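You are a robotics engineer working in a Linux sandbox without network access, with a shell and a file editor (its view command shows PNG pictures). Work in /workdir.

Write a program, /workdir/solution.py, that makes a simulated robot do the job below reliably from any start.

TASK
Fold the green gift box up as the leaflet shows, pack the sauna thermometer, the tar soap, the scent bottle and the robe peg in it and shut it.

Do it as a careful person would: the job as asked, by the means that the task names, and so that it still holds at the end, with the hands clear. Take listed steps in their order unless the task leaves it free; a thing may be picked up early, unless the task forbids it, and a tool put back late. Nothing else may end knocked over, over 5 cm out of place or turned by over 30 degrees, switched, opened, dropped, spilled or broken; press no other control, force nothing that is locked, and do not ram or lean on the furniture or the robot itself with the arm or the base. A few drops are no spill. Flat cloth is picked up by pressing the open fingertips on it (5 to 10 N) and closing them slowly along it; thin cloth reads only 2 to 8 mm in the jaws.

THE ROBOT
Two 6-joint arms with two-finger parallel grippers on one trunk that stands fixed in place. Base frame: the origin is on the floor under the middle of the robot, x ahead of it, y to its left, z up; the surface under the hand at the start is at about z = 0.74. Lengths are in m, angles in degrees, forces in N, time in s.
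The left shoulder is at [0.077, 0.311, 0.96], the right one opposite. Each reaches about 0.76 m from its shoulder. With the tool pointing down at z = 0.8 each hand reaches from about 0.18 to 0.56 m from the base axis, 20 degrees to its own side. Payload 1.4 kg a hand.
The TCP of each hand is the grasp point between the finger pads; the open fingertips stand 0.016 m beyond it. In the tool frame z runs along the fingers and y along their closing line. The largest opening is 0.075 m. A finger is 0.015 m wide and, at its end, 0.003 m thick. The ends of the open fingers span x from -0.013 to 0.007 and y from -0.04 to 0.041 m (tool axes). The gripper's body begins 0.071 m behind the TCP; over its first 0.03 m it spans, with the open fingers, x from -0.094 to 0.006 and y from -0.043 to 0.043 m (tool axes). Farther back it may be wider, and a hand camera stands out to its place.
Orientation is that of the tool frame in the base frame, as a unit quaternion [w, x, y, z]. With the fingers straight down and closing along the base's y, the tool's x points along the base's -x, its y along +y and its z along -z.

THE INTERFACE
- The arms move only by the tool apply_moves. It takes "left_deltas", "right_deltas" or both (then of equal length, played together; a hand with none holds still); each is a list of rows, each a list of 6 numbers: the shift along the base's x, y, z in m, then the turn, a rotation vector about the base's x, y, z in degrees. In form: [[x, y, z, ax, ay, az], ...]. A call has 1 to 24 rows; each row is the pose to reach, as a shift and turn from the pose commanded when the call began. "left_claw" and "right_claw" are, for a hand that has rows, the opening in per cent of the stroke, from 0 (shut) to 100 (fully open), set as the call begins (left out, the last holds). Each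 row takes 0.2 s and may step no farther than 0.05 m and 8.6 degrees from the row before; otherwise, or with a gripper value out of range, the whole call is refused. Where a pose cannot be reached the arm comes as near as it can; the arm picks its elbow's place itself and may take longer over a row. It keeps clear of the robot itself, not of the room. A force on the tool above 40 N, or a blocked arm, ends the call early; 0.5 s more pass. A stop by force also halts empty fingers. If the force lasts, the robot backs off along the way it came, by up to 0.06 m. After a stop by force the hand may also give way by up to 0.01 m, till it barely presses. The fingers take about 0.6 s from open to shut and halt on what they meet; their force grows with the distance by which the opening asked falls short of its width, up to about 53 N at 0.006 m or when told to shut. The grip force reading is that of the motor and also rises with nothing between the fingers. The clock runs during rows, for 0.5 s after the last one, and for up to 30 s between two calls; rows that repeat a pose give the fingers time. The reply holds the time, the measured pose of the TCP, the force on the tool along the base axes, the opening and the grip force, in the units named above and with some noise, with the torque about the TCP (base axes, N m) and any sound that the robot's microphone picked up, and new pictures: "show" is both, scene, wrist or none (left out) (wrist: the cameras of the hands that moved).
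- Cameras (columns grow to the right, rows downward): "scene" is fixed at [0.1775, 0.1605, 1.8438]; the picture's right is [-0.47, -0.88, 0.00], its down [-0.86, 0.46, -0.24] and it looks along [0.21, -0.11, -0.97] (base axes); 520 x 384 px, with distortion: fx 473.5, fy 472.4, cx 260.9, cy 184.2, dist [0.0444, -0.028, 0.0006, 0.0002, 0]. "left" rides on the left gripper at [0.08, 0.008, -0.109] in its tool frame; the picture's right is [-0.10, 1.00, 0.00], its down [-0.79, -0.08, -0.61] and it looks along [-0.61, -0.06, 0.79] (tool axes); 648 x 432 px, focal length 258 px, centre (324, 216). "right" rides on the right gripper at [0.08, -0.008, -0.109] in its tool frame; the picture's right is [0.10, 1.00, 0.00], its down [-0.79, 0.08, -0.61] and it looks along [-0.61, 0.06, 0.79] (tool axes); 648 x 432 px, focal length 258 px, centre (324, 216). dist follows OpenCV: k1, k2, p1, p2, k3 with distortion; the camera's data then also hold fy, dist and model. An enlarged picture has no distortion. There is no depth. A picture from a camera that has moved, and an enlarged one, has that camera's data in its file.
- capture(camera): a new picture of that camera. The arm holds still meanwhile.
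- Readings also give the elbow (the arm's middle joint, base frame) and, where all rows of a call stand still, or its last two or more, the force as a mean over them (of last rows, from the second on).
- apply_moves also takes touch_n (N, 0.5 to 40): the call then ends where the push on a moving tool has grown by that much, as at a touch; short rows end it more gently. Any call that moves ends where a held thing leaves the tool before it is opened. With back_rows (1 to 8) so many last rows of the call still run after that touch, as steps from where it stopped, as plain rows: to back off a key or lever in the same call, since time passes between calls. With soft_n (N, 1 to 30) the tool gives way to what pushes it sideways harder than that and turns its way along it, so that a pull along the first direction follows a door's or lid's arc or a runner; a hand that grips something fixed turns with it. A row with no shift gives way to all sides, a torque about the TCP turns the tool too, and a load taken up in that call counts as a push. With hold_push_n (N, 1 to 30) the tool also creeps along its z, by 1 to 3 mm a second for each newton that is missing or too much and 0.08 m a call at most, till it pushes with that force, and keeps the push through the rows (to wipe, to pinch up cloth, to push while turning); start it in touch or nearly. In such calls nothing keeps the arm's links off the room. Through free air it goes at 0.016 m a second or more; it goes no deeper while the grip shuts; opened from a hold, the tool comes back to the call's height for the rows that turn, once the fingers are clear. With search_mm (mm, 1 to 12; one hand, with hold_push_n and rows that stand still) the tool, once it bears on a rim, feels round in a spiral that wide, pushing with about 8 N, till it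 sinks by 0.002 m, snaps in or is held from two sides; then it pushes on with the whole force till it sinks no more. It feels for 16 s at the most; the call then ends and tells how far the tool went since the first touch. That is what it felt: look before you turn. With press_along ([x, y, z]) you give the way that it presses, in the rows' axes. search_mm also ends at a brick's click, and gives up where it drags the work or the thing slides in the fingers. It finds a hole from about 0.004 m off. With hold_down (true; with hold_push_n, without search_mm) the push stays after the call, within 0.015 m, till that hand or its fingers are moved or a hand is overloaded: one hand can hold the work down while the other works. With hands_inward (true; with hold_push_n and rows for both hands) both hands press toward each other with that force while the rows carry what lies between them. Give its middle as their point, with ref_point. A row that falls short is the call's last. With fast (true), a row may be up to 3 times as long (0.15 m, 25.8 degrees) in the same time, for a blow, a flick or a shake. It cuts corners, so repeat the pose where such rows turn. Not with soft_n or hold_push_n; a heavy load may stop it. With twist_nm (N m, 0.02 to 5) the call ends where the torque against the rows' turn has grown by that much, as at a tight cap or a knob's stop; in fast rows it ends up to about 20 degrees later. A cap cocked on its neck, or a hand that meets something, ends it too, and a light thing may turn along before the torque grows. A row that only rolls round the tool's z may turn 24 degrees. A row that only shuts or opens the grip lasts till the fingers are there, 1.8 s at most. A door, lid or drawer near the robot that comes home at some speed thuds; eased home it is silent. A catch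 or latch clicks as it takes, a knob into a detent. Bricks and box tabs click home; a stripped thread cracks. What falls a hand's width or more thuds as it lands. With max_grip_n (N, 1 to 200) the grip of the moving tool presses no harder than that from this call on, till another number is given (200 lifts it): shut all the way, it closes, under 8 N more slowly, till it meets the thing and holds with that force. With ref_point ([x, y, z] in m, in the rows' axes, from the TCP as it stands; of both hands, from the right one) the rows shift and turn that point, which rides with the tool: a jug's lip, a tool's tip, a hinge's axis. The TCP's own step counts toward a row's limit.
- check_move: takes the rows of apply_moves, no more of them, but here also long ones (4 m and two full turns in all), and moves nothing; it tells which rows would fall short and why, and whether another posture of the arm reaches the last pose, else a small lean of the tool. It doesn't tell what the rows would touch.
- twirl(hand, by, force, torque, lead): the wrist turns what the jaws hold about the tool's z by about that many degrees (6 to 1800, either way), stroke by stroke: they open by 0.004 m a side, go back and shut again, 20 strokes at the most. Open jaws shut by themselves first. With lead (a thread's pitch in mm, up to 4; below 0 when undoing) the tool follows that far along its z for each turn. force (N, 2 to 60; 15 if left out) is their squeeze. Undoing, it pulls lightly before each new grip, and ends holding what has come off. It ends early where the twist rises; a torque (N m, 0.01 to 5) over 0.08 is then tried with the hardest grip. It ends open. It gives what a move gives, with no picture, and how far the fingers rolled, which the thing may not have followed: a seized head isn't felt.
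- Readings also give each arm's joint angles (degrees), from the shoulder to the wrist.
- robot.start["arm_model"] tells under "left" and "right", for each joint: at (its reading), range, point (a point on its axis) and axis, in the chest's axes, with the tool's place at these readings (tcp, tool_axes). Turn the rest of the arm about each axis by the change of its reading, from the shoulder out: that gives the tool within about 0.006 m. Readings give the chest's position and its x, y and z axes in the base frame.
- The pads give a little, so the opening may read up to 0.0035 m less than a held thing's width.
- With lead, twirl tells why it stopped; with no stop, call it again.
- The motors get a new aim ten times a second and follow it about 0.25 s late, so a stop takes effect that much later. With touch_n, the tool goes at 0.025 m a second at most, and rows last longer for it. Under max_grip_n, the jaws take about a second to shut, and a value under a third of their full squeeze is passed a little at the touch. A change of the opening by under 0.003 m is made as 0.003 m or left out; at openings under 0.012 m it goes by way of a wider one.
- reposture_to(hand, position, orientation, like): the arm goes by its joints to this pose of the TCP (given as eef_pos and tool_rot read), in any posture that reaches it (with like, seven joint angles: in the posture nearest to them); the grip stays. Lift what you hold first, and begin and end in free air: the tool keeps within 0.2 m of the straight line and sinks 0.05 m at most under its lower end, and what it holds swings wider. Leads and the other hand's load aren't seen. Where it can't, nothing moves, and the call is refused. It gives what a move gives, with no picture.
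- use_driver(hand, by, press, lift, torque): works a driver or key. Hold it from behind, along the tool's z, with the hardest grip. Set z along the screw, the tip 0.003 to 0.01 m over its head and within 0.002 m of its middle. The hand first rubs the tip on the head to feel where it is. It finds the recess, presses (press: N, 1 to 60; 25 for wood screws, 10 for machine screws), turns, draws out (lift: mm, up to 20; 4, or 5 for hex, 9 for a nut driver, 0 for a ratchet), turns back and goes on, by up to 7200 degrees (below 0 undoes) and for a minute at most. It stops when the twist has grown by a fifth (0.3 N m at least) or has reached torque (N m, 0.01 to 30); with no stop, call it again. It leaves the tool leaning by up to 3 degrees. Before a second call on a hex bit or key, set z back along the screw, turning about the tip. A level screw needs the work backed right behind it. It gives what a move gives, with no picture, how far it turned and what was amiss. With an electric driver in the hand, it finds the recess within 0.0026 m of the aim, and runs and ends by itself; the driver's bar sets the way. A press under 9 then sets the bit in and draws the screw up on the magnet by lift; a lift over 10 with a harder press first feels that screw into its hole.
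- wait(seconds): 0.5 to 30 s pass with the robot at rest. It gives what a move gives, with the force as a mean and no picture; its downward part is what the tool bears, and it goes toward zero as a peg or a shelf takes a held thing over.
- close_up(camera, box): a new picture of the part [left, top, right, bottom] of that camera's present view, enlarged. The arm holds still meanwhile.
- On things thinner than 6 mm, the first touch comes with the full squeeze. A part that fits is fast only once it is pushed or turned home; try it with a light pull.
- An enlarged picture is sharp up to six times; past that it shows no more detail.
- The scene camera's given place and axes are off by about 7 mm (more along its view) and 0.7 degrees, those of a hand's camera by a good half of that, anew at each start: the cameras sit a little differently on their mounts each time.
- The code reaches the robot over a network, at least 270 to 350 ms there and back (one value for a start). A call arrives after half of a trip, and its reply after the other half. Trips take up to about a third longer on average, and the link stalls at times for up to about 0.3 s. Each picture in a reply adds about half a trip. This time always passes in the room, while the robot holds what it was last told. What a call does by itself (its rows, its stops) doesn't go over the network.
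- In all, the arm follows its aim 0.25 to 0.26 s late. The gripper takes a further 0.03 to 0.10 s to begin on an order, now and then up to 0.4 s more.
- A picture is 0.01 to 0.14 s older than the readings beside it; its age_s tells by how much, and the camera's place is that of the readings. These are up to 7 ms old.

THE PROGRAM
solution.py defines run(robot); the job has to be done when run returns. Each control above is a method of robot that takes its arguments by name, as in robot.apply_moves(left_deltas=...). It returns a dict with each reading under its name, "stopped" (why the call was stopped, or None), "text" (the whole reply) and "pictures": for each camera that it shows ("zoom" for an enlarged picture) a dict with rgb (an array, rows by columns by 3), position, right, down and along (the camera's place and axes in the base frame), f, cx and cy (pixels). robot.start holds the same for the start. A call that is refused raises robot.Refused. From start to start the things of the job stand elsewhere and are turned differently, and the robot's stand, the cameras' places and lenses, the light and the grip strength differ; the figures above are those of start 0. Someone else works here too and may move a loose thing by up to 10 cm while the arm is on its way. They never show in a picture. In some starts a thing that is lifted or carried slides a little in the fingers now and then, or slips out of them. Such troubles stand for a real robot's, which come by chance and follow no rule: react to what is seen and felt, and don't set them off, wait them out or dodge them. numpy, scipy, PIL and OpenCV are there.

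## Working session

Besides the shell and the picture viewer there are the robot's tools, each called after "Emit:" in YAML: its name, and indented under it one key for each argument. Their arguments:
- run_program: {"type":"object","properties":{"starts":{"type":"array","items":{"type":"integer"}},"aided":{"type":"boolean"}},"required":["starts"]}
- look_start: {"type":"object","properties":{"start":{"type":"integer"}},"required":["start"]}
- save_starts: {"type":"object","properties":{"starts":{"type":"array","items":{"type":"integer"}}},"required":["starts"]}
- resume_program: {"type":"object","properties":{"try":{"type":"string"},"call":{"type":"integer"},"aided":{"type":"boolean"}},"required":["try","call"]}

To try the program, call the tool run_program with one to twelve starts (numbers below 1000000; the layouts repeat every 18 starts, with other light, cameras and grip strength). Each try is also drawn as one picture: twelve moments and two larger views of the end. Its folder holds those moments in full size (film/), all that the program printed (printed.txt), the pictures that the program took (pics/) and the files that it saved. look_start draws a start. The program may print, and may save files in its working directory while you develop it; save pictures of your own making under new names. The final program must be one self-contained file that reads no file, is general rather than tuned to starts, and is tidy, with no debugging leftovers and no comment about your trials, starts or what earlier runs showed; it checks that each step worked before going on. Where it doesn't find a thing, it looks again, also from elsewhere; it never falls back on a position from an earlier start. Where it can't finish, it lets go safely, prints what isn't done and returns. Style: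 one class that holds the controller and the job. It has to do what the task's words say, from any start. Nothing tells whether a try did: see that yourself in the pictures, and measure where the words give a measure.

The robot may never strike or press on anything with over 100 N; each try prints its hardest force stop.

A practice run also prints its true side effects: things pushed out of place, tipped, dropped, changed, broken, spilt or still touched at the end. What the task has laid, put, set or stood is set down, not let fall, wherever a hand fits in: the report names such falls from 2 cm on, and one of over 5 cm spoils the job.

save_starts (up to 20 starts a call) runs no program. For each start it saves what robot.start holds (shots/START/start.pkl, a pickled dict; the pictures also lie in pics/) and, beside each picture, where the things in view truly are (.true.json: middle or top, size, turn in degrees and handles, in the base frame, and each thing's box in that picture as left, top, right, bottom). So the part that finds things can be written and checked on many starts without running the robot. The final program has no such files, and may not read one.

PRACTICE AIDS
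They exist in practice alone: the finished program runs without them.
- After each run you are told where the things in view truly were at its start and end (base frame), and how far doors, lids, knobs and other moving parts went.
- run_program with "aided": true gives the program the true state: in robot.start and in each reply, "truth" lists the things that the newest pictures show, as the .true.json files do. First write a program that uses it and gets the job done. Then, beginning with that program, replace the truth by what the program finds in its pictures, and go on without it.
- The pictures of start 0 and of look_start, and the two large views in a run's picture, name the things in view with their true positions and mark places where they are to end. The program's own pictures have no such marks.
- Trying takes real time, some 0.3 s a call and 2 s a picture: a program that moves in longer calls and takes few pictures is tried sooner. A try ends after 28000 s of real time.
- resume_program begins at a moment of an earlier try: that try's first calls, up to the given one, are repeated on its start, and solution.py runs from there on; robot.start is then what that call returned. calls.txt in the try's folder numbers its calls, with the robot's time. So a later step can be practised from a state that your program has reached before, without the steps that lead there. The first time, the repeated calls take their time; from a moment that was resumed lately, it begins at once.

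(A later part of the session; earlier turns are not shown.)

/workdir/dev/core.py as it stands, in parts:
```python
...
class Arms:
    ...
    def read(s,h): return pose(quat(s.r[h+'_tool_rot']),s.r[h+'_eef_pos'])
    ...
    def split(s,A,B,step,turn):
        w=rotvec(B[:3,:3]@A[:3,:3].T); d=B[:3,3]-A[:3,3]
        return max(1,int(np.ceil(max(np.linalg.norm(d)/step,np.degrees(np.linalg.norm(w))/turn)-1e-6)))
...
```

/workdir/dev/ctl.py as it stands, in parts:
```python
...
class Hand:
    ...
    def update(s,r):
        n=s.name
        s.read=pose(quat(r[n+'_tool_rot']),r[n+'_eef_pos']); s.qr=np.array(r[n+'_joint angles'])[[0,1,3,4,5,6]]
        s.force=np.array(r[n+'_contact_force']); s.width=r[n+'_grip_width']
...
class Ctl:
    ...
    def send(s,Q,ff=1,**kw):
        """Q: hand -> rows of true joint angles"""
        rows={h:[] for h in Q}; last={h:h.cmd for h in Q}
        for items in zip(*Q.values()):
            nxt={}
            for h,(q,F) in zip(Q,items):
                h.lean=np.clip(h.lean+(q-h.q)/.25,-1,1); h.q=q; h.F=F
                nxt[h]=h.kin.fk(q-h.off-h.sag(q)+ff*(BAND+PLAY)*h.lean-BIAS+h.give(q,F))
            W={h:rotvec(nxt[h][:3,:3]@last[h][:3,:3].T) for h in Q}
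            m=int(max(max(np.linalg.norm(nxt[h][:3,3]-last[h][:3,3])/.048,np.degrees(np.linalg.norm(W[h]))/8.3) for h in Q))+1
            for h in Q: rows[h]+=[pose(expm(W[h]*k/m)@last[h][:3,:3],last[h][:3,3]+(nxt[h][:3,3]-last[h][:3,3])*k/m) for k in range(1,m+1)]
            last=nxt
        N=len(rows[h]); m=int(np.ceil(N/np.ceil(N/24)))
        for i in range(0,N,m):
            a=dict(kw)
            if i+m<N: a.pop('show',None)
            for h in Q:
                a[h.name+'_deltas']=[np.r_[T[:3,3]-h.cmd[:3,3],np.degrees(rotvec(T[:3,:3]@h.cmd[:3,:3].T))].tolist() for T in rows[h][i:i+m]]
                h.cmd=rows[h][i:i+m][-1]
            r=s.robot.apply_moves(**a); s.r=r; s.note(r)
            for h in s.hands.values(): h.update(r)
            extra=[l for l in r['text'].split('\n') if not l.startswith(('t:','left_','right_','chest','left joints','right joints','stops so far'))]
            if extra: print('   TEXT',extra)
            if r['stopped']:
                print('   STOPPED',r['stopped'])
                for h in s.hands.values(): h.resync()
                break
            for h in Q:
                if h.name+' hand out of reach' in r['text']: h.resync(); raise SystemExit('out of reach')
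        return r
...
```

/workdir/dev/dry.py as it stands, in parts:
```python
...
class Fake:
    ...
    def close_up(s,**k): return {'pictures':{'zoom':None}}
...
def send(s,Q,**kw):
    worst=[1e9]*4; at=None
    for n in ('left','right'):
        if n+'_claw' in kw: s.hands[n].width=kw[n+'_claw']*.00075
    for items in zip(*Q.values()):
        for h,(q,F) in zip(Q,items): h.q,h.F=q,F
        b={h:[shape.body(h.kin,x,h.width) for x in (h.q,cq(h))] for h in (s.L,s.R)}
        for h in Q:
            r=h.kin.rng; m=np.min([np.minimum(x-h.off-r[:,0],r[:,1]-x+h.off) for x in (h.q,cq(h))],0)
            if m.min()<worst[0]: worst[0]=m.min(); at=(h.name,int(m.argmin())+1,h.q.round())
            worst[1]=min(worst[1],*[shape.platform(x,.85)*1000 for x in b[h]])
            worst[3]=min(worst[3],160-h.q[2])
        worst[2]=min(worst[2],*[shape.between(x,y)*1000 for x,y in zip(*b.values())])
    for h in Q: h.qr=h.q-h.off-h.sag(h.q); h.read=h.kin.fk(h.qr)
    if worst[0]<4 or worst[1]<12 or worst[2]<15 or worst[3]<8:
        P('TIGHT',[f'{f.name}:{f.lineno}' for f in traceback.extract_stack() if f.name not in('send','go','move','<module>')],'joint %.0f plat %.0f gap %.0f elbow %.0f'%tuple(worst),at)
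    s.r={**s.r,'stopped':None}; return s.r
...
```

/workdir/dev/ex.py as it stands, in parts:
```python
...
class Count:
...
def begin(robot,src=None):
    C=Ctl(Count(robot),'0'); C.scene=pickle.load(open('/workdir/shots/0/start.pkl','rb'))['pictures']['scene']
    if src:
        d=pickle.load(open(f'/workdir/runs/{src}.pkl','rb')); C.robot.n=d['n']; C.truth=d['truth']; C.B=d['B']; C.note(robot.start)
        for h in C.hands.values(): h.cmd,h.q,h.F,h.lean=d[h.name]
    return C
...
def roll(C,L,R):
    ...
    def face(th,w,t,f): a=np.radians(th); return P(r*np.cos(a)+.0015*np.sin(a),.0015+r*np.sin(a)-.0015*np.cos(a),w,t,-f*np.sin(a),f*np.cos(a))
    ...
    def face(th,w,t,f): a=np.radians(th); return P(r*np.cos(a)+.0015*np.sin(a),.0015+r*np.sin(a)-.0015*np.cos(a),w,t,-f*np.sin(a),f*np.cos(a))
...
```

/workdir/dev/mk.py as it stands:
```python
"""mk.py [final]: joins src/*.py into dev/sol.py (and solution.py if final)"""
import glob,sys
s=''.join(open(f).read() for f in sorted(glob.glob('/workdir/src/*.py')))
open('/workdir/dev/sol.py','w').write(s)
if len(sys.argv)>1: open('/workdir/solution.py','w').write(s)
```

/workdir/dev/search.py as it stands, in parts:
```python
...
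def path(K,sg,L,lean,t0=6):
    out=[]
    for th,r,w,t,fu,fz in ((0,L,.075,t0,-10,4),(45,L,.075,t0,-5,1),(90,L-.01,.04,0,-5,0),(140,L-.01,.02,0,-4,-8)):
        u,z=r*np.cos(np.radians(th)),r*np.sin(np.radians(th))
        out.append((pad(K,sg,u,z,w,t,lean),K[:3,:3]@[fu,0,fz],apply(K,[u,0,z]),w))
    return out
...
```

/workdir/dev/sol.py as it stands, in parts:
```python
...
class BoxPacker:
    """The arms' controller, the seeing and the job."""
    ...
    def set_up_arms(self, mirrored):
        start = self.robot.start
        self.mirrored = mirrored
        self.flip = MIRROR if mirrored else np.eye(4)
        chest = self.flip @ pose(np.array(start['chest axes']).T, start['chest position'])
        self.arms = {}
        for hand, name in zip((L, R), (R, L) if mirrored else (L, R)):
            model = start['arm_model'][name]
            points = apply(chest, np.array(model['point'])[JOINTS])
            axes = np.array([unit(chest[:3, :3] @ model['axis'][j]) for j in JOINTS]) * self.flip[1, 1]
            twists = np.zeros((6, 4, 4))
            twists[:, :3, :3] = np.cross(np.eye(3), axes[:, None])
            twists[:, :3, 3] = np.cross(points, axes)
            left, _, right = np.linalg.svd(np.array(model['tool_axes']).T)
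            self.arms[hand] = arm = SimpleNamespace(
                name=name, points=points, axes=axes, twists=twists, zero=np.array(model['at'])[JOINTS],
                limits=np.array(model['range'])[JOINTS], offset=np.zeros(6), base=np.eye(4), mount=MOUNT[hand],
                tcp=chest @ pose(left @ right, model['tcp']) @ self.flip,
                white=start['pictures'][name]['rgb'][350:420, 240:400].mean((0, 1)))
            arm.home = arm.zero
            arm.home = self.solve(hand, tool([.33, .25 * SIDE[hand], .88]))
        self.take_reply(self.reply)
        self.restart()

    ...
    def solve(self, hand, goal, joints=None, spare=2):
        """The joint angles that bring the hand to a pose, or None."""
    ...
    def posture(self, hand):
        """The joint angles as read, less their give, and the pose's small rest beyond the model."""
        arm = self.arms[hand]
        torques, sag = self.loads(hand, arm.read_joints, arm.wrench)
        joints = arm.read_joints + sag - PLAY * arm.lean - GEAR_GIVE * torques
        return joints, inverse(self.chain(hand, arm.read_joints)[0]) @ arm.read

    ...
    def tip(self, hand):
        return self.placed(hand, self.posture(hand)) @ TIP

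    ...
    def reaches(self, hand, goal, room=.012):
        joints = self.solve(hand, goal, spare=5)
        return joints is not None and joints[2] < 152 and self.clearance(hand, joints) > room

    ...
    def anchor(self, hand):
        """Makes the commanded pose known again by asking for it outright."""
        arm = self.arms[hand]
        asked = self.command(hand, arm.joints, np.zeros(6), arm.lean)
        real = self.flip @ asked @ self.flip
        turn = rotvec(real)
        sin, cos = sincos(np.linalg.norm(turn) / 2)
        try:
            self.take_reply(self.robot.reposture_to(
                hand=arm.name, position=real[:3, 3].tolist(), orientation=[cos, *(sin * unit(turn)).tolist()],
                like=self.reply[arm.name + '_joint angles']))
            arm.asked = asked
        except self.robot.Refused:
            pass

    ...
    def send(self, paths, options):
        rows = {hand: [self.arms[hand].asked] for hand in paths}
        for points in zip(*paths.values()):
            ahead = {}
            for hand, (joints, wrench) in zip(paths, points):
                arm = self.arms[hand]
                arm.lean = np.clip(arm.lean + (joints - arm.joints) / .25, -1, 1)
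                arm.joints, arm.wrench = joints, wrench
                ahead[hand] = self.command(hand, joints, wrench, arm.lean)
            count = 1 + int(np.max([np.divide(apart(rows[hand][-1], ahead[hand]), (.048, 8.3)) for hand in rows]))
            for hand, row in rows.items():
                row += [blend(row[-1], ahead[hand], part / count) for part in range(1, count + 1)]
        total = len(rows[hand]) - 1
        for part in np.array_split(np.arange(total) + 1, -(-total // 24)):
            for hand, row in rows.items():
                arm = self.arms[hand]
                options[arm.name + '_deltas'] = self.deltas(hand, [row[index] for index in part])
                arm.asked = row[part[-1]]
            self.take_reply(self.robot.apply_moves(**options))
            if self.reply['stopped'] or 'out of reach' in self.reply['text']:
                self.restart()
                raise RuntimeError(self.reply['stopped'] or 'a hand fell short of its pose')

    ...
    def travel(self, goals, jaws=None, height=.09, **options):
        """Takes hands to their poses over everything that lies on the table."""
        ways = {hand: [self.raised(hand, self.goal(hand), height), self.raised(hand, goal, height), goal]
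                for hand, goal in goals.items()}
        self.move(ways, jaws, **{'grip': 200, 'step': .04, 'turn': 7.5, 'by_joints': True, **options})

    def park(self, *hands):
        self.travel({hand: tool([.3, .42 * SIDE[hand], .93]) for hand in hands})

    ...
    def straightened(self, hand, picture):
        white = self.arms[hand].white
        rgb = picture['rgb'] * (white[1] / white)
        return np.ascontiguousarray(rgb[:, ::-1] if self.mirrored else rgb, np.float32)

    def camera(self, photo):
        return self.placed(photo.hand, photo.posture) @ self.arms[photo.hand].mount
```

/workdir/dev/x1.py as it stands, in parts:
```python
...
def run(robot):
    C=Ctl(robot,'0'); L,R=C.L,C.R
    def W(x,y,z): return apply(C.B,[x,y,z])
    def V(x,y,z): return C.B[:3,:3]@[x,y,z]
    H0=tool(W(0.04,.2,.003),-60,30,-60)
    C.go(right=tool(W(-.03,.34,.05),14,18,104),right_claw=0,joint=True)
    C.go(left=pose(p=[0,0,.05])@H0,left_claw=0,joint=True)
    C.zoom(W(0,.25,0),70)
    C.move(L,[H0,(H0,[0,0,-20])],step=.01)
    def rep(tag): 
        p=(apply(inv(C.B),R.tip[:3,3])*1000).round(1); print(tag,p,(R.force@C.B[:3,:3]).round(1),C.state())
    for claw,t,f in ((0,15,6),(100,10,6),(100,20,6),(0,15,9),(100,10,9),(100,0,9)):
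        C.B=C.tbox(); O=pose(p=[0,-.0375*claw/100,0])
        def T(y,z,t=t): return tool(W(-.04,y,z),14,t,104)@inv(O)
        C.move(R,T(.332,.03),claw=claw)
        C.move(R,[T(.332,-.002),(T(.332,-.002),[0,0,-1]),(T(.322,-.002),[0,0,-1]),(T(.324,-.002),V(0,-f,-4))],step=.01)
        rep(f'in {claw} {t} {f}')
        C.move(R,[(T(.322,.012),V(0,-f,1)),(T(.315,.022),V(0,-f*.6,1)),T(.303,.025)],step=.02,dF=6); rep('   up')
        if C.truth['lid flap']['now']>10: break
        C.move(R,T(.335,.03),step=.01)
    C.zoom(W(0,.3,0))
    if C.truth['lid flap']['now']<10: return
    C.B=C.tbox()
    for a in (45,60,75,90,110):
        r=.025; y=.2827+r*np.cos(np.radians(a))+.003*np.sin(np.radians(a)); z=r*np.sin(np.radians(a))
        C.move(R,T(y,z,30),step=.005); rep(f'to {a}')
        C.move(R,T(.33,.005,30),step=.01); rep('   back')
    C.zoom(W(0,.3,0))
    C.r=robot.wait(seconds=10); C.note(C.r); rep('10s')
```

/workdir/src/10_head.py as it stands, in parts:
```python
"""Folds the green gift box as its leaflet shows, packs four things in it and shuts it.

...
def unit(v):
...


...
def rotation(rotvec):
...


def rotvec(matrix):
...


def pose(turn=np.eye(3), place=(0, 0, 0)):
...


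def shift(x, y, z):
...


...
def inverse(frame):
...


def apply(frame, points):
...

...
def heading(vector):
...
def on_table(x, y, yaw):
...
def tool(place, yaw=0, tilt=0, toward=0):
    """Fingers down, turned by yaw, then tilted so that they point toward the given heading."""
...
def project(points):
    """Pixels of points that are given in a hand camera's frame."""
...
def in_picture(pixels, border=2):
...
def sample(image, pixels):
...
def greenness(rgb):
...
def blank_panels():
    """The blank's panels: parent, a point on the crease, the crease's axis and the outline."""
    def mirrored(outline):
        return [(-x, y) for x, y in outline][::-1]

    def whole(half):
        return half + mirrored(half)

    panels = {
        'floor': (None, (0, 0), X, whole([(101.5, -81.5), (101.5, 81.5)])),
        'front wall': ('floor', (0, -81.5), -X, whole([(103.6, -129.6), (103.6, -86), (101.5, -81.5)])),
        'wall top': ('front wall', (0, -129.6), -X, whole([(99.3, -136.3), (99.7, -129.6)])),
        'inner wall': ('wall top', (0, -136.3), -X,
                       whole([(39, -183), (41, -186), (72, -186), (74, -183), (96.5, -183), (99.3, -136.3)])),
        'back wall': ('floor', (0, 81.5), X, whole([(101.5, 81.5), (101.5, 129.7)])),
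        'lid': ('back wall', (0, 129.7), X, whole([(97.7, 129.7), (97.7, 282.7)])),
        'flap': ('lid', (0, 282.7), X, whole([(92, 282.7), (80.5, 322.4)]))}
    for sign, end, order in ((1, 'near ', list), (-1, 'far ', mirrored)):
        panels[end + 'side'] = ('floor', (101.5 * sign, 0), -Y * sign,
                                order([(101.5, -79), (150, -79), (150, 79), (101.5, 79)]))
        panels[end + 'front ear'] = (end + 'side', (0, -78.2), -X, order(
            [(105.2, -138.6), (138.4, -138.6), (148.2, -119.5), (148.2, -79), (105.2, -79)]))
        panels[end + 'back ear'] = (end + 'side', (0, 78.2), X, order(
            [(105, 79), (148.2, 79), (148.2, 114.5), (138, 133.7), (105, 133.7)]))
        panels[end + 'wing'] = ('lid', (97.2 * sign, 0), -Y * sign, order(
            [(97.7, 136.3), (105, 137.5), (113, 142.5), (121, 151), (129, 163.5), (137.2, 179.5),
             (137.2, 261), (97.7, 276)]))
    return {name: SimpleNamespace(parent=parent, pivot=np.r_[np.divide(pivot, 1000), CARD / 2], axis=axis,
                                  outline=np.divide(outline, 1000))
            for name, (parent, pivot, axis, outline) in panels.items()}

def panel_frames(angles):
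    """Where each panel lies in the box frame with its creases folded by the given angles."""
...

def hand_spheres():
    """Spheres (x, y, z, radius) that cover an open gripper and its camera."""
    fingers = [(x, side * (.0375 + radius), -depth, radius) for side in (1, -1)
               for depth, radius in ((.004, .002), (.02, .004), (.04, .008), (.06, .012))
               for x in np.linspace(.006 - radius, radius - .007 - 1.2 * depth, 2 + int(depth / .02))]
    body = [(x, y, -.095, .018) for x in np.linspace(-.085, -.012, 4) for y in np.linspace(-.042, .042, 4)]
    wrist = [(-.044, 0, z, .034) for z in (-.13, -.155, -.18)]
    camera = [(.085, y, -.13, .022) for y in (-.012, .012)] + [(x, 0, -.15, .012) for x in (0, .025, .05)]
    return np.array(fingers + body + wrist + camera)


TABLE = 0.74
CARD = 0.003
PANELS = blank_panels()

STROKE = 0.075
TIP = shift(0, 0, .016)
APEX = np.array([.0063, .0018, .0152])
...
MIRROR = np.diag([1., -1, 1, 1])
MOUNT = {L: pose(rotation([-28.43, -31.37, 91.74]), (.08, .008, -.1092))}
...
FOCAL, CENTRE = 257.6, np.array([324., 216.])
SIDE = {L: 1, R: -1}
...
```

```bash
cd /workdir/src; cat >> 10_head.py <<'E'

# The leaflet as a block in its own frame: x through its thickness, y along its foot, z up its face.
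LEAFLET = np.array([[0, -.21, 0], [.1, .21, .3]])

# The table from above: the cell size and each cell's place.
CELL = 0.004
GRID = np.stack(np.broadcast_arrays(np.arange(-.1, .9, CELL)[:, None], np.arange(-.8, .8, CELL), TABLE), -1)
E
python3 - <<'E'
s=open('10_head.py').read()
s=s.replace('''def hand_spheres():''','''def panel_rims():
    """Points along every panel's outline: the panel's number, the place and the direction."""
    rims = []
    for number, panel in enumerate(PANELS.values()):
        for start, end in zip(panel.outline, np.roll(panel.outline, -1, 0)):
            count = max(1, int(np.linalg.norm(end - start) / .003))
            rims += [(number, np.r_[start + (end - start) * (index + .5) / count, 0], np.r_[unit(end - start), 0])
                     for index in range(count)]
    return map(np.array, zip(*rims))


def hand_spheres():''')
s=s.replace('''PANELS = blank_panels()
''','''PANELS = blank_panels()
RIM_PANEL, RIM, RIM_WAY = panel_rims()
''')
open('10_head.py','w').write(s)
E
cat > 30_see.py <<'E'

    # ------------------------------------------------------------------ seeing the box

    @staticmethod
    def rim_pixels(view, angles, numbers, points):
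        """Pixels of points on numbered panels; view is the box frame in the camera's frame."""
        frames = (view @ np.array(list(panel_frames(angles).values())[1:]))[numbers]
        return project((frames[:, :3, :3] @ points[..., None])[..., 0] + frames[:, :3, 3])

    def outline(self, view, angles):
        """The rim points that lie on the box's outline in a picture, their pixels and outward normals."""
        faces = [self.rim_pixels(view, angles, RIM_PANEL, RIM + Z * depth) for depth in (0, CARD / 2, CARD)]
        mask = np.zeros((432, 648), np.uint8)
        for pixels in faces:
            for number in range(len(PANELS)):
                corners = np.clip(pixels[RIM_PANEL == number] - .5, -4000, 4000) * 8
                cv2.fillPoly(mask, [corners.astype(np.int32)], 255, shift=3)
        way = self.rim_pixels(view, angles, RIM_PANEL, RIM + RIM_WAY * .001) - faces[0]
        normals = way[:, ::-1] * [1, -1] / (np.linalg.norm(way, axis=1, keepdims=True) + 1e-9)
        reach = np.abs(((faces[2] - faces[0]) * normals).sum(1)) / 2
        steps = reach[:, None, None] + np.array([2.5, 4, 6])[:, None]
        ahead, behind = (sample(mask, faces[1][:, None] + sign * steps * normals[:, None]).max(1) < 64
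                         for sign in (1, -1))
        normals[behind] *= -1
        upper = ((faces[2] - faces[0]) * normals).sum(1) > 0
        pixels = np.where(upper[:, None], faces[2], faces[0])
        keep = (ahead != behind) & in_picture(pixels) & (np.linalg.norm(way, axis=1) > .15)
        return RIM_PANEL[keep], (RIM + upper[:, None] * Z * CARD)[keep], pixels[keep], normals[keep]

    @staticmethod
    def edge_strengths(photo, pixels, normals, steps):
        """How sharply green card gives way to table at each step along the normals."""
        if not hasattr(photo, 'green'):
            photo.green = cv2.GaussianBlur(greenness(photo.rgb), (0, 0), .7)
            photo.red = cv2.GaussianBlur(photo.rgb[..., 0] - photo.rgb[..., 1], (0, 0), .6)
        spots = pixels[:, None] + normals[:, None] * steps[:, None]
        out = normals[:, None]
        rise = sample(photo.red, spots + out) - sample(photo.red, spots - out)
        card = sample(photo.green, spots - 3 * out) > .06
        table = sample(photo.green, spots + 3 * out) < -.02
        return rise * (card & table & in_picture(spots + 3 * out, 1))

    def fit(self, photos, scene, spread, reaches):
        """Fits the box's outline to photos.

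        scene maps the unknowns, which are zero to within spread, to the box frame in each camera's frame
        and to the creases' angles. Gives the unknowns, their covariance and the points that fit.
        """
        values = np.zeros(len(spread))
        for reach in reaches:
            views, angles = scene(values)
            matches, expected = [], 0
            for photo, view in zip(photos, views):
                numbers, points, pixels, normals = self.outline(view, angles)
                steps = np.arange(-reach, reach + .1, .5)
                strength = (self.edge_strengths(photo, pixels, normals, steps) if len(points)
                            else np.zeros((0, len(steps))))
                best = np.clip(strength.argmax(1), 1, len(steps) - 2)
                low, peak, high = (strength[np.arange(len(best)), best + index] for index in (-1, 0, 1))
                offset = steps[best] + np.clip((low - high) / np.minimum(low - 2 * peak + high, -1e-6), -1, 1) / 4
                matches.append([part[peak > 8] for part in (numbers, points, pixels + normals * offset[:, None],
                                                            normals)])

            def misses(guess):
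                views, angles = scene(guess)
                return np.concatenate([((target - self.rim_pixels(view, angles, numbers, points)) * normals).sum(1)
                                       for view, (numbers, points, target, normals) in zip(views, matches)])

            miss = misses(values)
            slopes = np.array([(miss - misses(values + step)) * 100 for step in np.diag(spread) / 100]).T
            for _ in range(4):
                weight = 1 / (1 + (miss / max(.6, reach / 5)) ** 2)
                normal = slopes.T @ (slopes * weight[:, None]) + np.eye(len(spread))
                values = values + spread * np.linalg.solve(normal, slopes.T @ (weight * miss) - values / spread)
                miss = misses(values)
        return values, np.linalg.inv(normal) * np.outer(spread, spread), int((np.abs(miss) < 1).sum())

    def fit_blank(self, photo, box):
        """Finds the flat blank in the camera's own frame; gives the number of points that fit."""
        guess = inverse(self.camera(photo)) @ box

        def scene(values):
            return [pose(rotation(values[3:]), values[:3]) @ guess], {}

        values, photo.doubt, count = self.fit([photo], scene, np.repeat([.02, 6], 3), (30, 20, 12, 8, 5, 4, 3, 3))
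        photo.view = scene(values)[0][0]
        return count

    def from_above(self, photo, image, height=0):
        """An image of a photo's size laid out on the table, and which cells it shows."""
        points = apply(inverse(self.camera(photo)), GRID + Z * height)
        pixels = np.clip(project(points), -99, 999)
        return sample(image, pixels), in_picture(pixels) & (pixels[..., 1] < 300) & (points[..., 2] > .05)

    @staticmethod
    def footprint(box, angles, names=PANELS):
        """The cells of the table that these panels cover."""
        mask = np.zeros(GRID.shape[:2], np.uint8)
        frames = panel_frames(angles)
        for name in names:
            corners = apply(box @ frames[name], np.pad(PANELS[name].outline, ((0, 0), (0, 1))))
            cv2.fillPoly(mask, [np.round((corners - GRID[0, 0])[:, 1::-1] / CELL).astype(np.int32)], 1)
        return mask

    def survey(self, height=.26):
        """Photos of the whole table from both hands."""
        photos = []
        for x, y, yaw, tilt in ((.27, .2, 0, 0), (.36, .2, 0, 22), (.38, .45, 10, 16), (.26, .47, 60, 0)):
            self.travel({hand: tool([x, y * side, TABLE + height], yaw * side, tilt, yaw * side)
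                         for hand, side in SIDE.items()}, {L: 0, R: 0}, hold=2)
            photos += [self.photo(L), self.photo(R)]
        return photos

    def find_blank(self, photos):
        """The flat blank's pose, or None."""
        evidence = 0
        for photo in photos:
            green, seen = self.from_above(photo, greenness(photo.rgb))
            evidence = evidence + seen * ((green > .1) * 1. - (green < -.03))
        evidence = np.sign(evidence).astype(np.float32)
        scores = []
        for yaw in range(0, 360, 4):
            mask = self.footprint(on_table(*GRID[125, 200, :2], yaw), {})[35:216, 110:291]
            score = cv2.filter2D(evidence, -1, 2. * mask - cv2.dilate(mask, np.ones((9, 9))))
            scores.append((score.max() / mask.sum(), yaw, GRID.reshape(-1, 3)[score.argmax()]))
        best = max(scores, key=lambda entry: entry[0])
        other = max((entry for entry in scores if abs((entry[1] - best[1]) % 360 - 180) < 30),
                    key=lambda entry: entry[0])
        found, most = None, 150
        for _, yaw, place in (best, other):
            counts = [self.fit_blank(photo, on_table(*place[:2], yaw)) for photo in photos[:4]]
            if sum(counts) > most:
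                most, photo = sum(counts), photos[np.argmax(counts)]
                box = self.camera(photo) @ photo.view
                found = on_table(*box[:2, 3], heading(box[:, 0]))
        return found

    # ------------------------------------------------------------------ calibration

    def sight_fingertips(self, hand):
        """Notes the directions in which the hand's camera sees its open fingertips."""
        arm = self.arms[hand]
        picture = self.robot.close_up(camera=arm.name, box=[216, 130, 432, 274])['pictures']['zoom']
        image = cv2.GaussianBlur(self.straightened(hand, picture), (0, 0), .75)
        centre = np.array([image.shape[1] - picture['cx'] if self.mirrored else picture['cx'], picture['cy']])
        zoom = picture['f'] / FOCAL
        arm.apexes = np.array([(APEX + Y * arm.width / 2) * [1, side, 1] for side in (-1, 1)])
        arm.sights = []
        for column, row in centre + (project(apply(inverse(arm.mount), arm.apexes)) - CENTRE) * zoom:
            left, top = int(max(0, column - 24 * zoom)), int(max(0, row - 24 * zoom))
            window = image[top:int(row + 34 * zoom), left:int(column + 24 * zoom)]
            grey = (np.abs(greenness(window)) < .09) & (window[..., 1] < 1.45 * arm.white[1] + 12)
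            labels = ndimage.label(ndimage.binary_opening(grey, np.ones((3, 3))))[0]
            rows, columns = np.nonzero(labels == np.bincount(labels[-1], labels[-1] > 0).argmax())
            apex = [left + columns[rows < rows.min() + 2.5 * zoom].mean() + .5, top + rows.min()]
            arm.sights.append((apex - centre) / zoom + CENTRE)

    def blank_photos(self, hand, count, chance):
        """Photos of the flat blank from varied postures of one arm."""
        photos, side = [], SIDE[hand]
        for _ in range(3000):
            place = apply(self.box, chance.uniform([-.13, -.12, .07], [.13, .22, .13]))
            goal = tool(place, chance.uniform(-135, 45) * side, chance.uniform(0, 35), chance.uniform(0, 360))
            if place[1] * side < -.12 or not self.reaches(hand, goal, .035):
                continue
            view = inverse(goal @ inverse(TIP) @ self.arms[hand].mount) @ self.box
            pixels = self.outline(view, {})[2]
            if (pixels[:, 1] < 230).sum() < 170:
                continue
            self.travel({hand: goal}, {hand: 0}, hold=2)
            photo = self.photo(hand)
            if self.fit_blank(photo, self.box) > 80:
                photos.append(photo)
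            count -= 1
            if not count:
                break
        self.park(hand)
        return photos

    def calibrate(self, photos):
        """Finds the joints' offsets, the cameras' mounts, the arms' bases and the blank's pose."""
        box = self.box
        spread = np.r_[np.tile(np.repeat([2.5, .0045, .45, .005], [6, 3, 3, 3]), 2), .05, .05, 10]
        least = np.diag(np.repeat([.0005, .09], 3) ** 2)
        whiten = [np.linalg.inv(np.linalg.cholesky(.3 * photo.doubt + least)) for photo in photos]

        def misses(scaled):
            values = scaled * spread
            self.box = box @ pose(rotation(Z * values[32]), (*values[30:32], 0))
            parts = [scaled]
            for hand, own in ((L, values[:15]), (R, values[15:30])):
                arm = self.arms[hand]
                arm.joints = arm.joints + own[:6] - arm.offset
                arm.offset, arm.base = own[:6], shift(*own[12:])
                arm.mount = MOUNT[hand] @ pose(rotation(own[9:12]), own[6:9])
                parts.append((project(apply(inverse(arm.mount), arm.apexes)) - arm.sights).ravel() / .26)
            for photo, weights in zip(photos, whiten):
                error = photo.view @ inverse(self.box) @ self.camera(photo)
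                parts.append(weights @ np.r_[error[:3, 3], rotvec(error)])
            return np.concatenate(parts)

        best = least_squares(misses, np.ones(33) * 1e-3, loss='soft_l1', diff_step=None, x_scale=1., max_nfev=40,
                             jac=lambda at: np.array([misses(at + step) - misses(at - step)
                                                      for step in np.eye(33) * .01]).T / .02)
        return np.abs(misses(best.x)[41:]).reshape(-1, 6).max(1)
E
cat > 90_run.py <<'E'


def run(robot):
    BoxPacker(robot).run()
E
cat > /workdir/dev/har.py <<'E'
"""development harness: logging, truth, checkpoints"""
import sys, pickle, time, os, traceback
sys.path.insert(0,'/workdir/dev')
from sol import *
np.set_printoptions(precision=4,suppress=True,linewidth=200)
TN={'front wall':'front wall','wall top':'wall top','inner wall':'inner wall','back wall':'back wall','lid':'lid','lid flap':'flap'}
for a,b in (('right','near'),('left','far')):
    for k in ('side','front ear','back ear'): TN[f'{a} {k}']=f'{b} {k}'
    TN[f'{a} lid wing']=f'{b} wing'
def short(k): return ''.join(w[0] for w in k.split()) if ' ' in k else k
class Wrap:
    def __init__(s,robot): s._r=robot; s.n=0; s.start=robot.start; s.Refused=robot.Refused; s.truth={}; s.fresh=set(); s.f=open('log.txt','w'); s.t=robot.start.get('t',0); s.note(robot.start)
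    def note(s,r):
        T=r.get('truth') or []
        if T: s.fresh=set()
        for t in T: k=t['name'].replace('green gift box ',''); s.truth[k]=t; s.fresh.add(k)
        s.t=r.get('t',s.t)
    def log(s,*a): print(f'[{s.n} {s.t:.0f}s]',*a,file=s.f,flush=True)
    def __getattr__(s,k):
        f=getattr(s._r,k)
        def g(**a):
            s.n+=1; r=f(**a); s.note(r)
            if k in('apply_moves','wait','reposture_to'):
                ex=[l for l in r['text'].split('\n') if not l.startswith(('t:','left_','right_','chest','left joints','right joints','stops so far'))]
                if ex: s.log('TEXT',ex,'rows',len(a.get('left_deltas',a.get('right_deltas',[]))),where())
            return r
        return g
def where(): return '>'.join(f'{f.name}:{f.lineno}' for f in traceback.extract_stack() if f.filename.endswith('sol.py') and f.name not in('send','move','go','run','attempt'))
class Dev(BoxPacker):
    def __init__(s,robot,src=None):
        w=Wrap(robot); s.shots=[]; s.W=np.eye(4)
        if src:
            d=pickle.load(open(f'/workdir/runs/{src}.pkl','rb')); w.n=d.pop('_n'); t=d.pop('_truth'); t.update(w.truth); w.truth=t
            s.__dict__.update(d); s.robot=w
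        else: super().__init__(w)
    def log(s,*a): s.robot.log(*a)
    def mark(s,tag):
        d={k:v for k,v in s.__dict__.items() if k not in('robot','shots')}; d['_n']=s.robot.n; d['_truth']=s.robot.truth
        d['reply']={k:v for k,v in s.reply.items() if k!='pictures'}
        pickle.dump(d,open(tag+'.pkl','wb')); s.log('MARK',tag)
    def tangles(s):
        o={}
        for k,v in TN.items():
            if s.mirrored: v=v.replace('near','@').replace('far','near').replace('@','far')
            if k in s.robot.truth: o[v]=s.robot.truth[k]['now']
        return o
    def tbox(s,raw=False):
        T=s.robot.truth; b=T['green gift box']; ang={v:T[k]['now'] for k,v in TN.items() if k in T}; F=panel_frames(ang)
        P=[[0,0]];Q=[b['centre'][:2]]; B=on_table(*b['centre'][:2],b['yaw'])
        for k,v in TN.items():
            if k in s.robot.fresh and 'ear' not in k and 'wing' not in k:
                P.append(apply(F[v],PANELS[v].pivot)[:2]); Q.append(T[k]['pivot'][:2])
        if len(P)>2:
            P=np.array(P);Q=np.array(Q); p=P-P.mean(0);q=Q-Q.mean(0); a=heading([(p*q).sum(),(p[:,0]*q[:,1]-p[:,1]*q[:,0]).sum()])
            B=on_table(*(Q.mean(0)-rotation(Z*a)[:2,:2]@P.mean(0)),a)
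        if s.mirrored: B=MIRROR@B@np.diag([-1.,1,1,1])
        return B if raw else s.W@B
    def tthing(s,k):
        t=s.robot.truth[k]; T=pose(rotation(Z*t['yaw']),t['centre'])
        return s.W@s.flip@T@s.flip
    def align(s): s.W=s.box@inverse(s.tbox(True)); s.log('align',s.W[:2,3]*1000,round(heading(s.W[:,0]),2))
    def photo(s,hand):
        p=super().photo(hand); aided=bool(s.robot.truth)
        s.shots.append(dict(hand=hand,rgb=np.clip(p.rgb+.5,0,255).astype(np.uint8),posture=p.posture,where=where(),n=s.robot.n,cam=s.camera(p),box=s.box,angles=dict(s.angles),
            goal=s.goal(hand),tip=s.tip(hand),dq=p.posture[0]+s.arms[hand].offset-s.arms[hand].joints,lean=s.arms[hand].lean,width=s.arms[hand].width,
            **(dict(tbox=s.tbox(True),tangles=s.tangles(),truth=dict(s.robot.truth),fresh=set(s.robot.fresh)) if aided else {})))
        return p
    def save(s):
        s.mark('end')
        for x in s.shots: x['rgb']=cv2.imencode('.png',x['rgb'])[1]
        pickle.dump(s.shots,open('shots.pkl','wb'))
def load(run,tag='end'):
    d=pickle.load(open(f'/workdir/runs/{run}/{tag}.pkl','rb')); b=Dev.__new__(Dev); b.__dict__.update(d)
    S=pickle.load(open(f'/workdir/runs/{run}/shots.pkl','rb'))
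    for x in S: x['rgb']=cv2.imdecode(x['rgb'],1).astype(np.float32)
    return b,[SimpleNamespace(**x) for x in S]
def guarded(robot,job,src=None,cls=Dev):
    b=cls(robot,src)
    try: job(b)
    except Exception: b.log(traceback.format_exc()); print(traceback.format_exc()[-400:])
    finally: b.save()
E
cat > /workdir/solution.py <<'E'
import sys; sys.path.insert(0,'/workdir/dev')
from har import *
def job(b):
    photos=b.survey(); b.box=b.find_blank(photos); b.log('blank',b.box[:2,3],heading(b.box[:,0]),b.tbox(True)[:2,3],heading(b.tbox(True)[:,0]))
    if b.box[1,1]>0:
        b.set_up_arms(True); b.anchor(L); b.anchor(R)
        photos=b.survey(); b.box=b.find_blank(photos); b.log('blank',b.box[:2,3],heading(b.box[:,0]),b.tbox(True)[:2,3],heading(b.tbox(True)[:,0]))
    # leaflet unknown as yet: assume it close behind the blank
    b.leaflet=b.box@pose(rotation(Z*180))@shift(.19,-.06,0)@pose(rotation(Y*30))
    b.park(L,R); chance=np.random.default_rng(0); P=[]
    for h in (R,L):
        for y in (.07,.15,0,.22,-.05,.28):
            T=tool(apply(b.box,[0,y,.07]),-60*SIDE[h])
            if b.reaches(h,T): break
        else: T=tool([.4,0,.81],-60*SIDE[h],15,60)
        b.travel({h:T},{h:STROKE},hold=2); b.sight_fingertips(h); b.log(h,np.round(b.arms[h].sights,1).tolist())
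        P+=b.blank_photos(h,10,chance)
    t=time.process_time(); r=b.calibrate(P); b.log('cal',len(P),r.round(1),time.process_time()-t)
    for h in (L,R): b.log(h,b.arms[h].offset.round(2),(inverse(MOUNT[h])@b.arms[h].mount)[:3,3]*1000,b.arms[h].base[:3,3]*1000)
    b.align(); b.mark('cal')
    for k in ('sauna thermometer','tar soap','scent bottle','robe peg'):
        if k not in b.robot.truth: continue
        p=b.tthing(k)[:3,3]; h=L if p[1]>.1 else R; s=SIDE[h]; a=heading(p-[.06,.3*s,0]); n=0
        for dy,back,z,t in ((0,0,.1,0),(-60*s,0,.07,0),(0,.04,.1,15),(-50*s,.04,.08,20),(0,.08,.1,30),(30*s,.08,.08,35),(0,.12,.12,35)):
            T=tool(p*[1,1,0]-back*unit((p-[.06,.3*s,0])*[1,1,0])+Z*(TABLE+z),a+dy,t,a)
            if n<2 and b.reaches(h,T,.02):
                b.travel({h:T},{h:STROKE},hold=2); b.photo(h); b.shots[-1]['thing']=k; n+=1
        b.park(h)
def run(robot): guarded(robot,job)
E
cd /workdir; python3 dev/mk.py; python3 - <<'E'
import sys,pickle,time; sys.path.insert(0,'dev')
from har import *
import os; os.chdir('/tmp')
class F: Refused=Exception
for i in (0,3,9,17):
    r=F(); r.start=pickle.load(open(f'/workdir/shots/{i}/start.pkl','rb')); b=Dev(r)
    P=[SimpleNamespace(hand=h,rgb=b.straightened(h,r.start['pictures'][h]),posture=b.posture(h)) for h in (L,R)]
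    t=time.time(); B=b.find_blank(P); print(i,None if B is None else (B[:2,3],heading(B[:,0])),time.time()-t)
for x,y,yaw,tilt in ((.27, .2, 0, 0), (.36, .2, 0, 22), (.38, .45, 10, 16), (.26, .47, 60, 0)): print(b.solve(L,tool([x,y,1.0],yaw,tilt,yaw)))
E
```

```text
0 (array([0.3594, 0.0164]), np.float64(-168.14769160941617)) 0.7127928733825684
3 (array([0.2904, 0.0467]), np.float64(177.03433054935311)) 0.6877787113189697
9 (array([ 0.3244, -0.0735]), np.float64(-174.30906113656155)) 0.7370679378509521
17 (array([0.2541, 0.2648]), np.float64(-120.51031976026468)) 0.6996445655822754
[21.4668  0.552  95.8362 83.6174 89.9965 21.4714]
[20.1297 -1.4271 98.1678 62.4917 97.4044 18.7744]
[-25.5092  12.4801  81.9314  70.1487  85.7709 -14.9314]
[-43.2026   7.4927  88.3804  84.1344  89.9963  16.8016]
```

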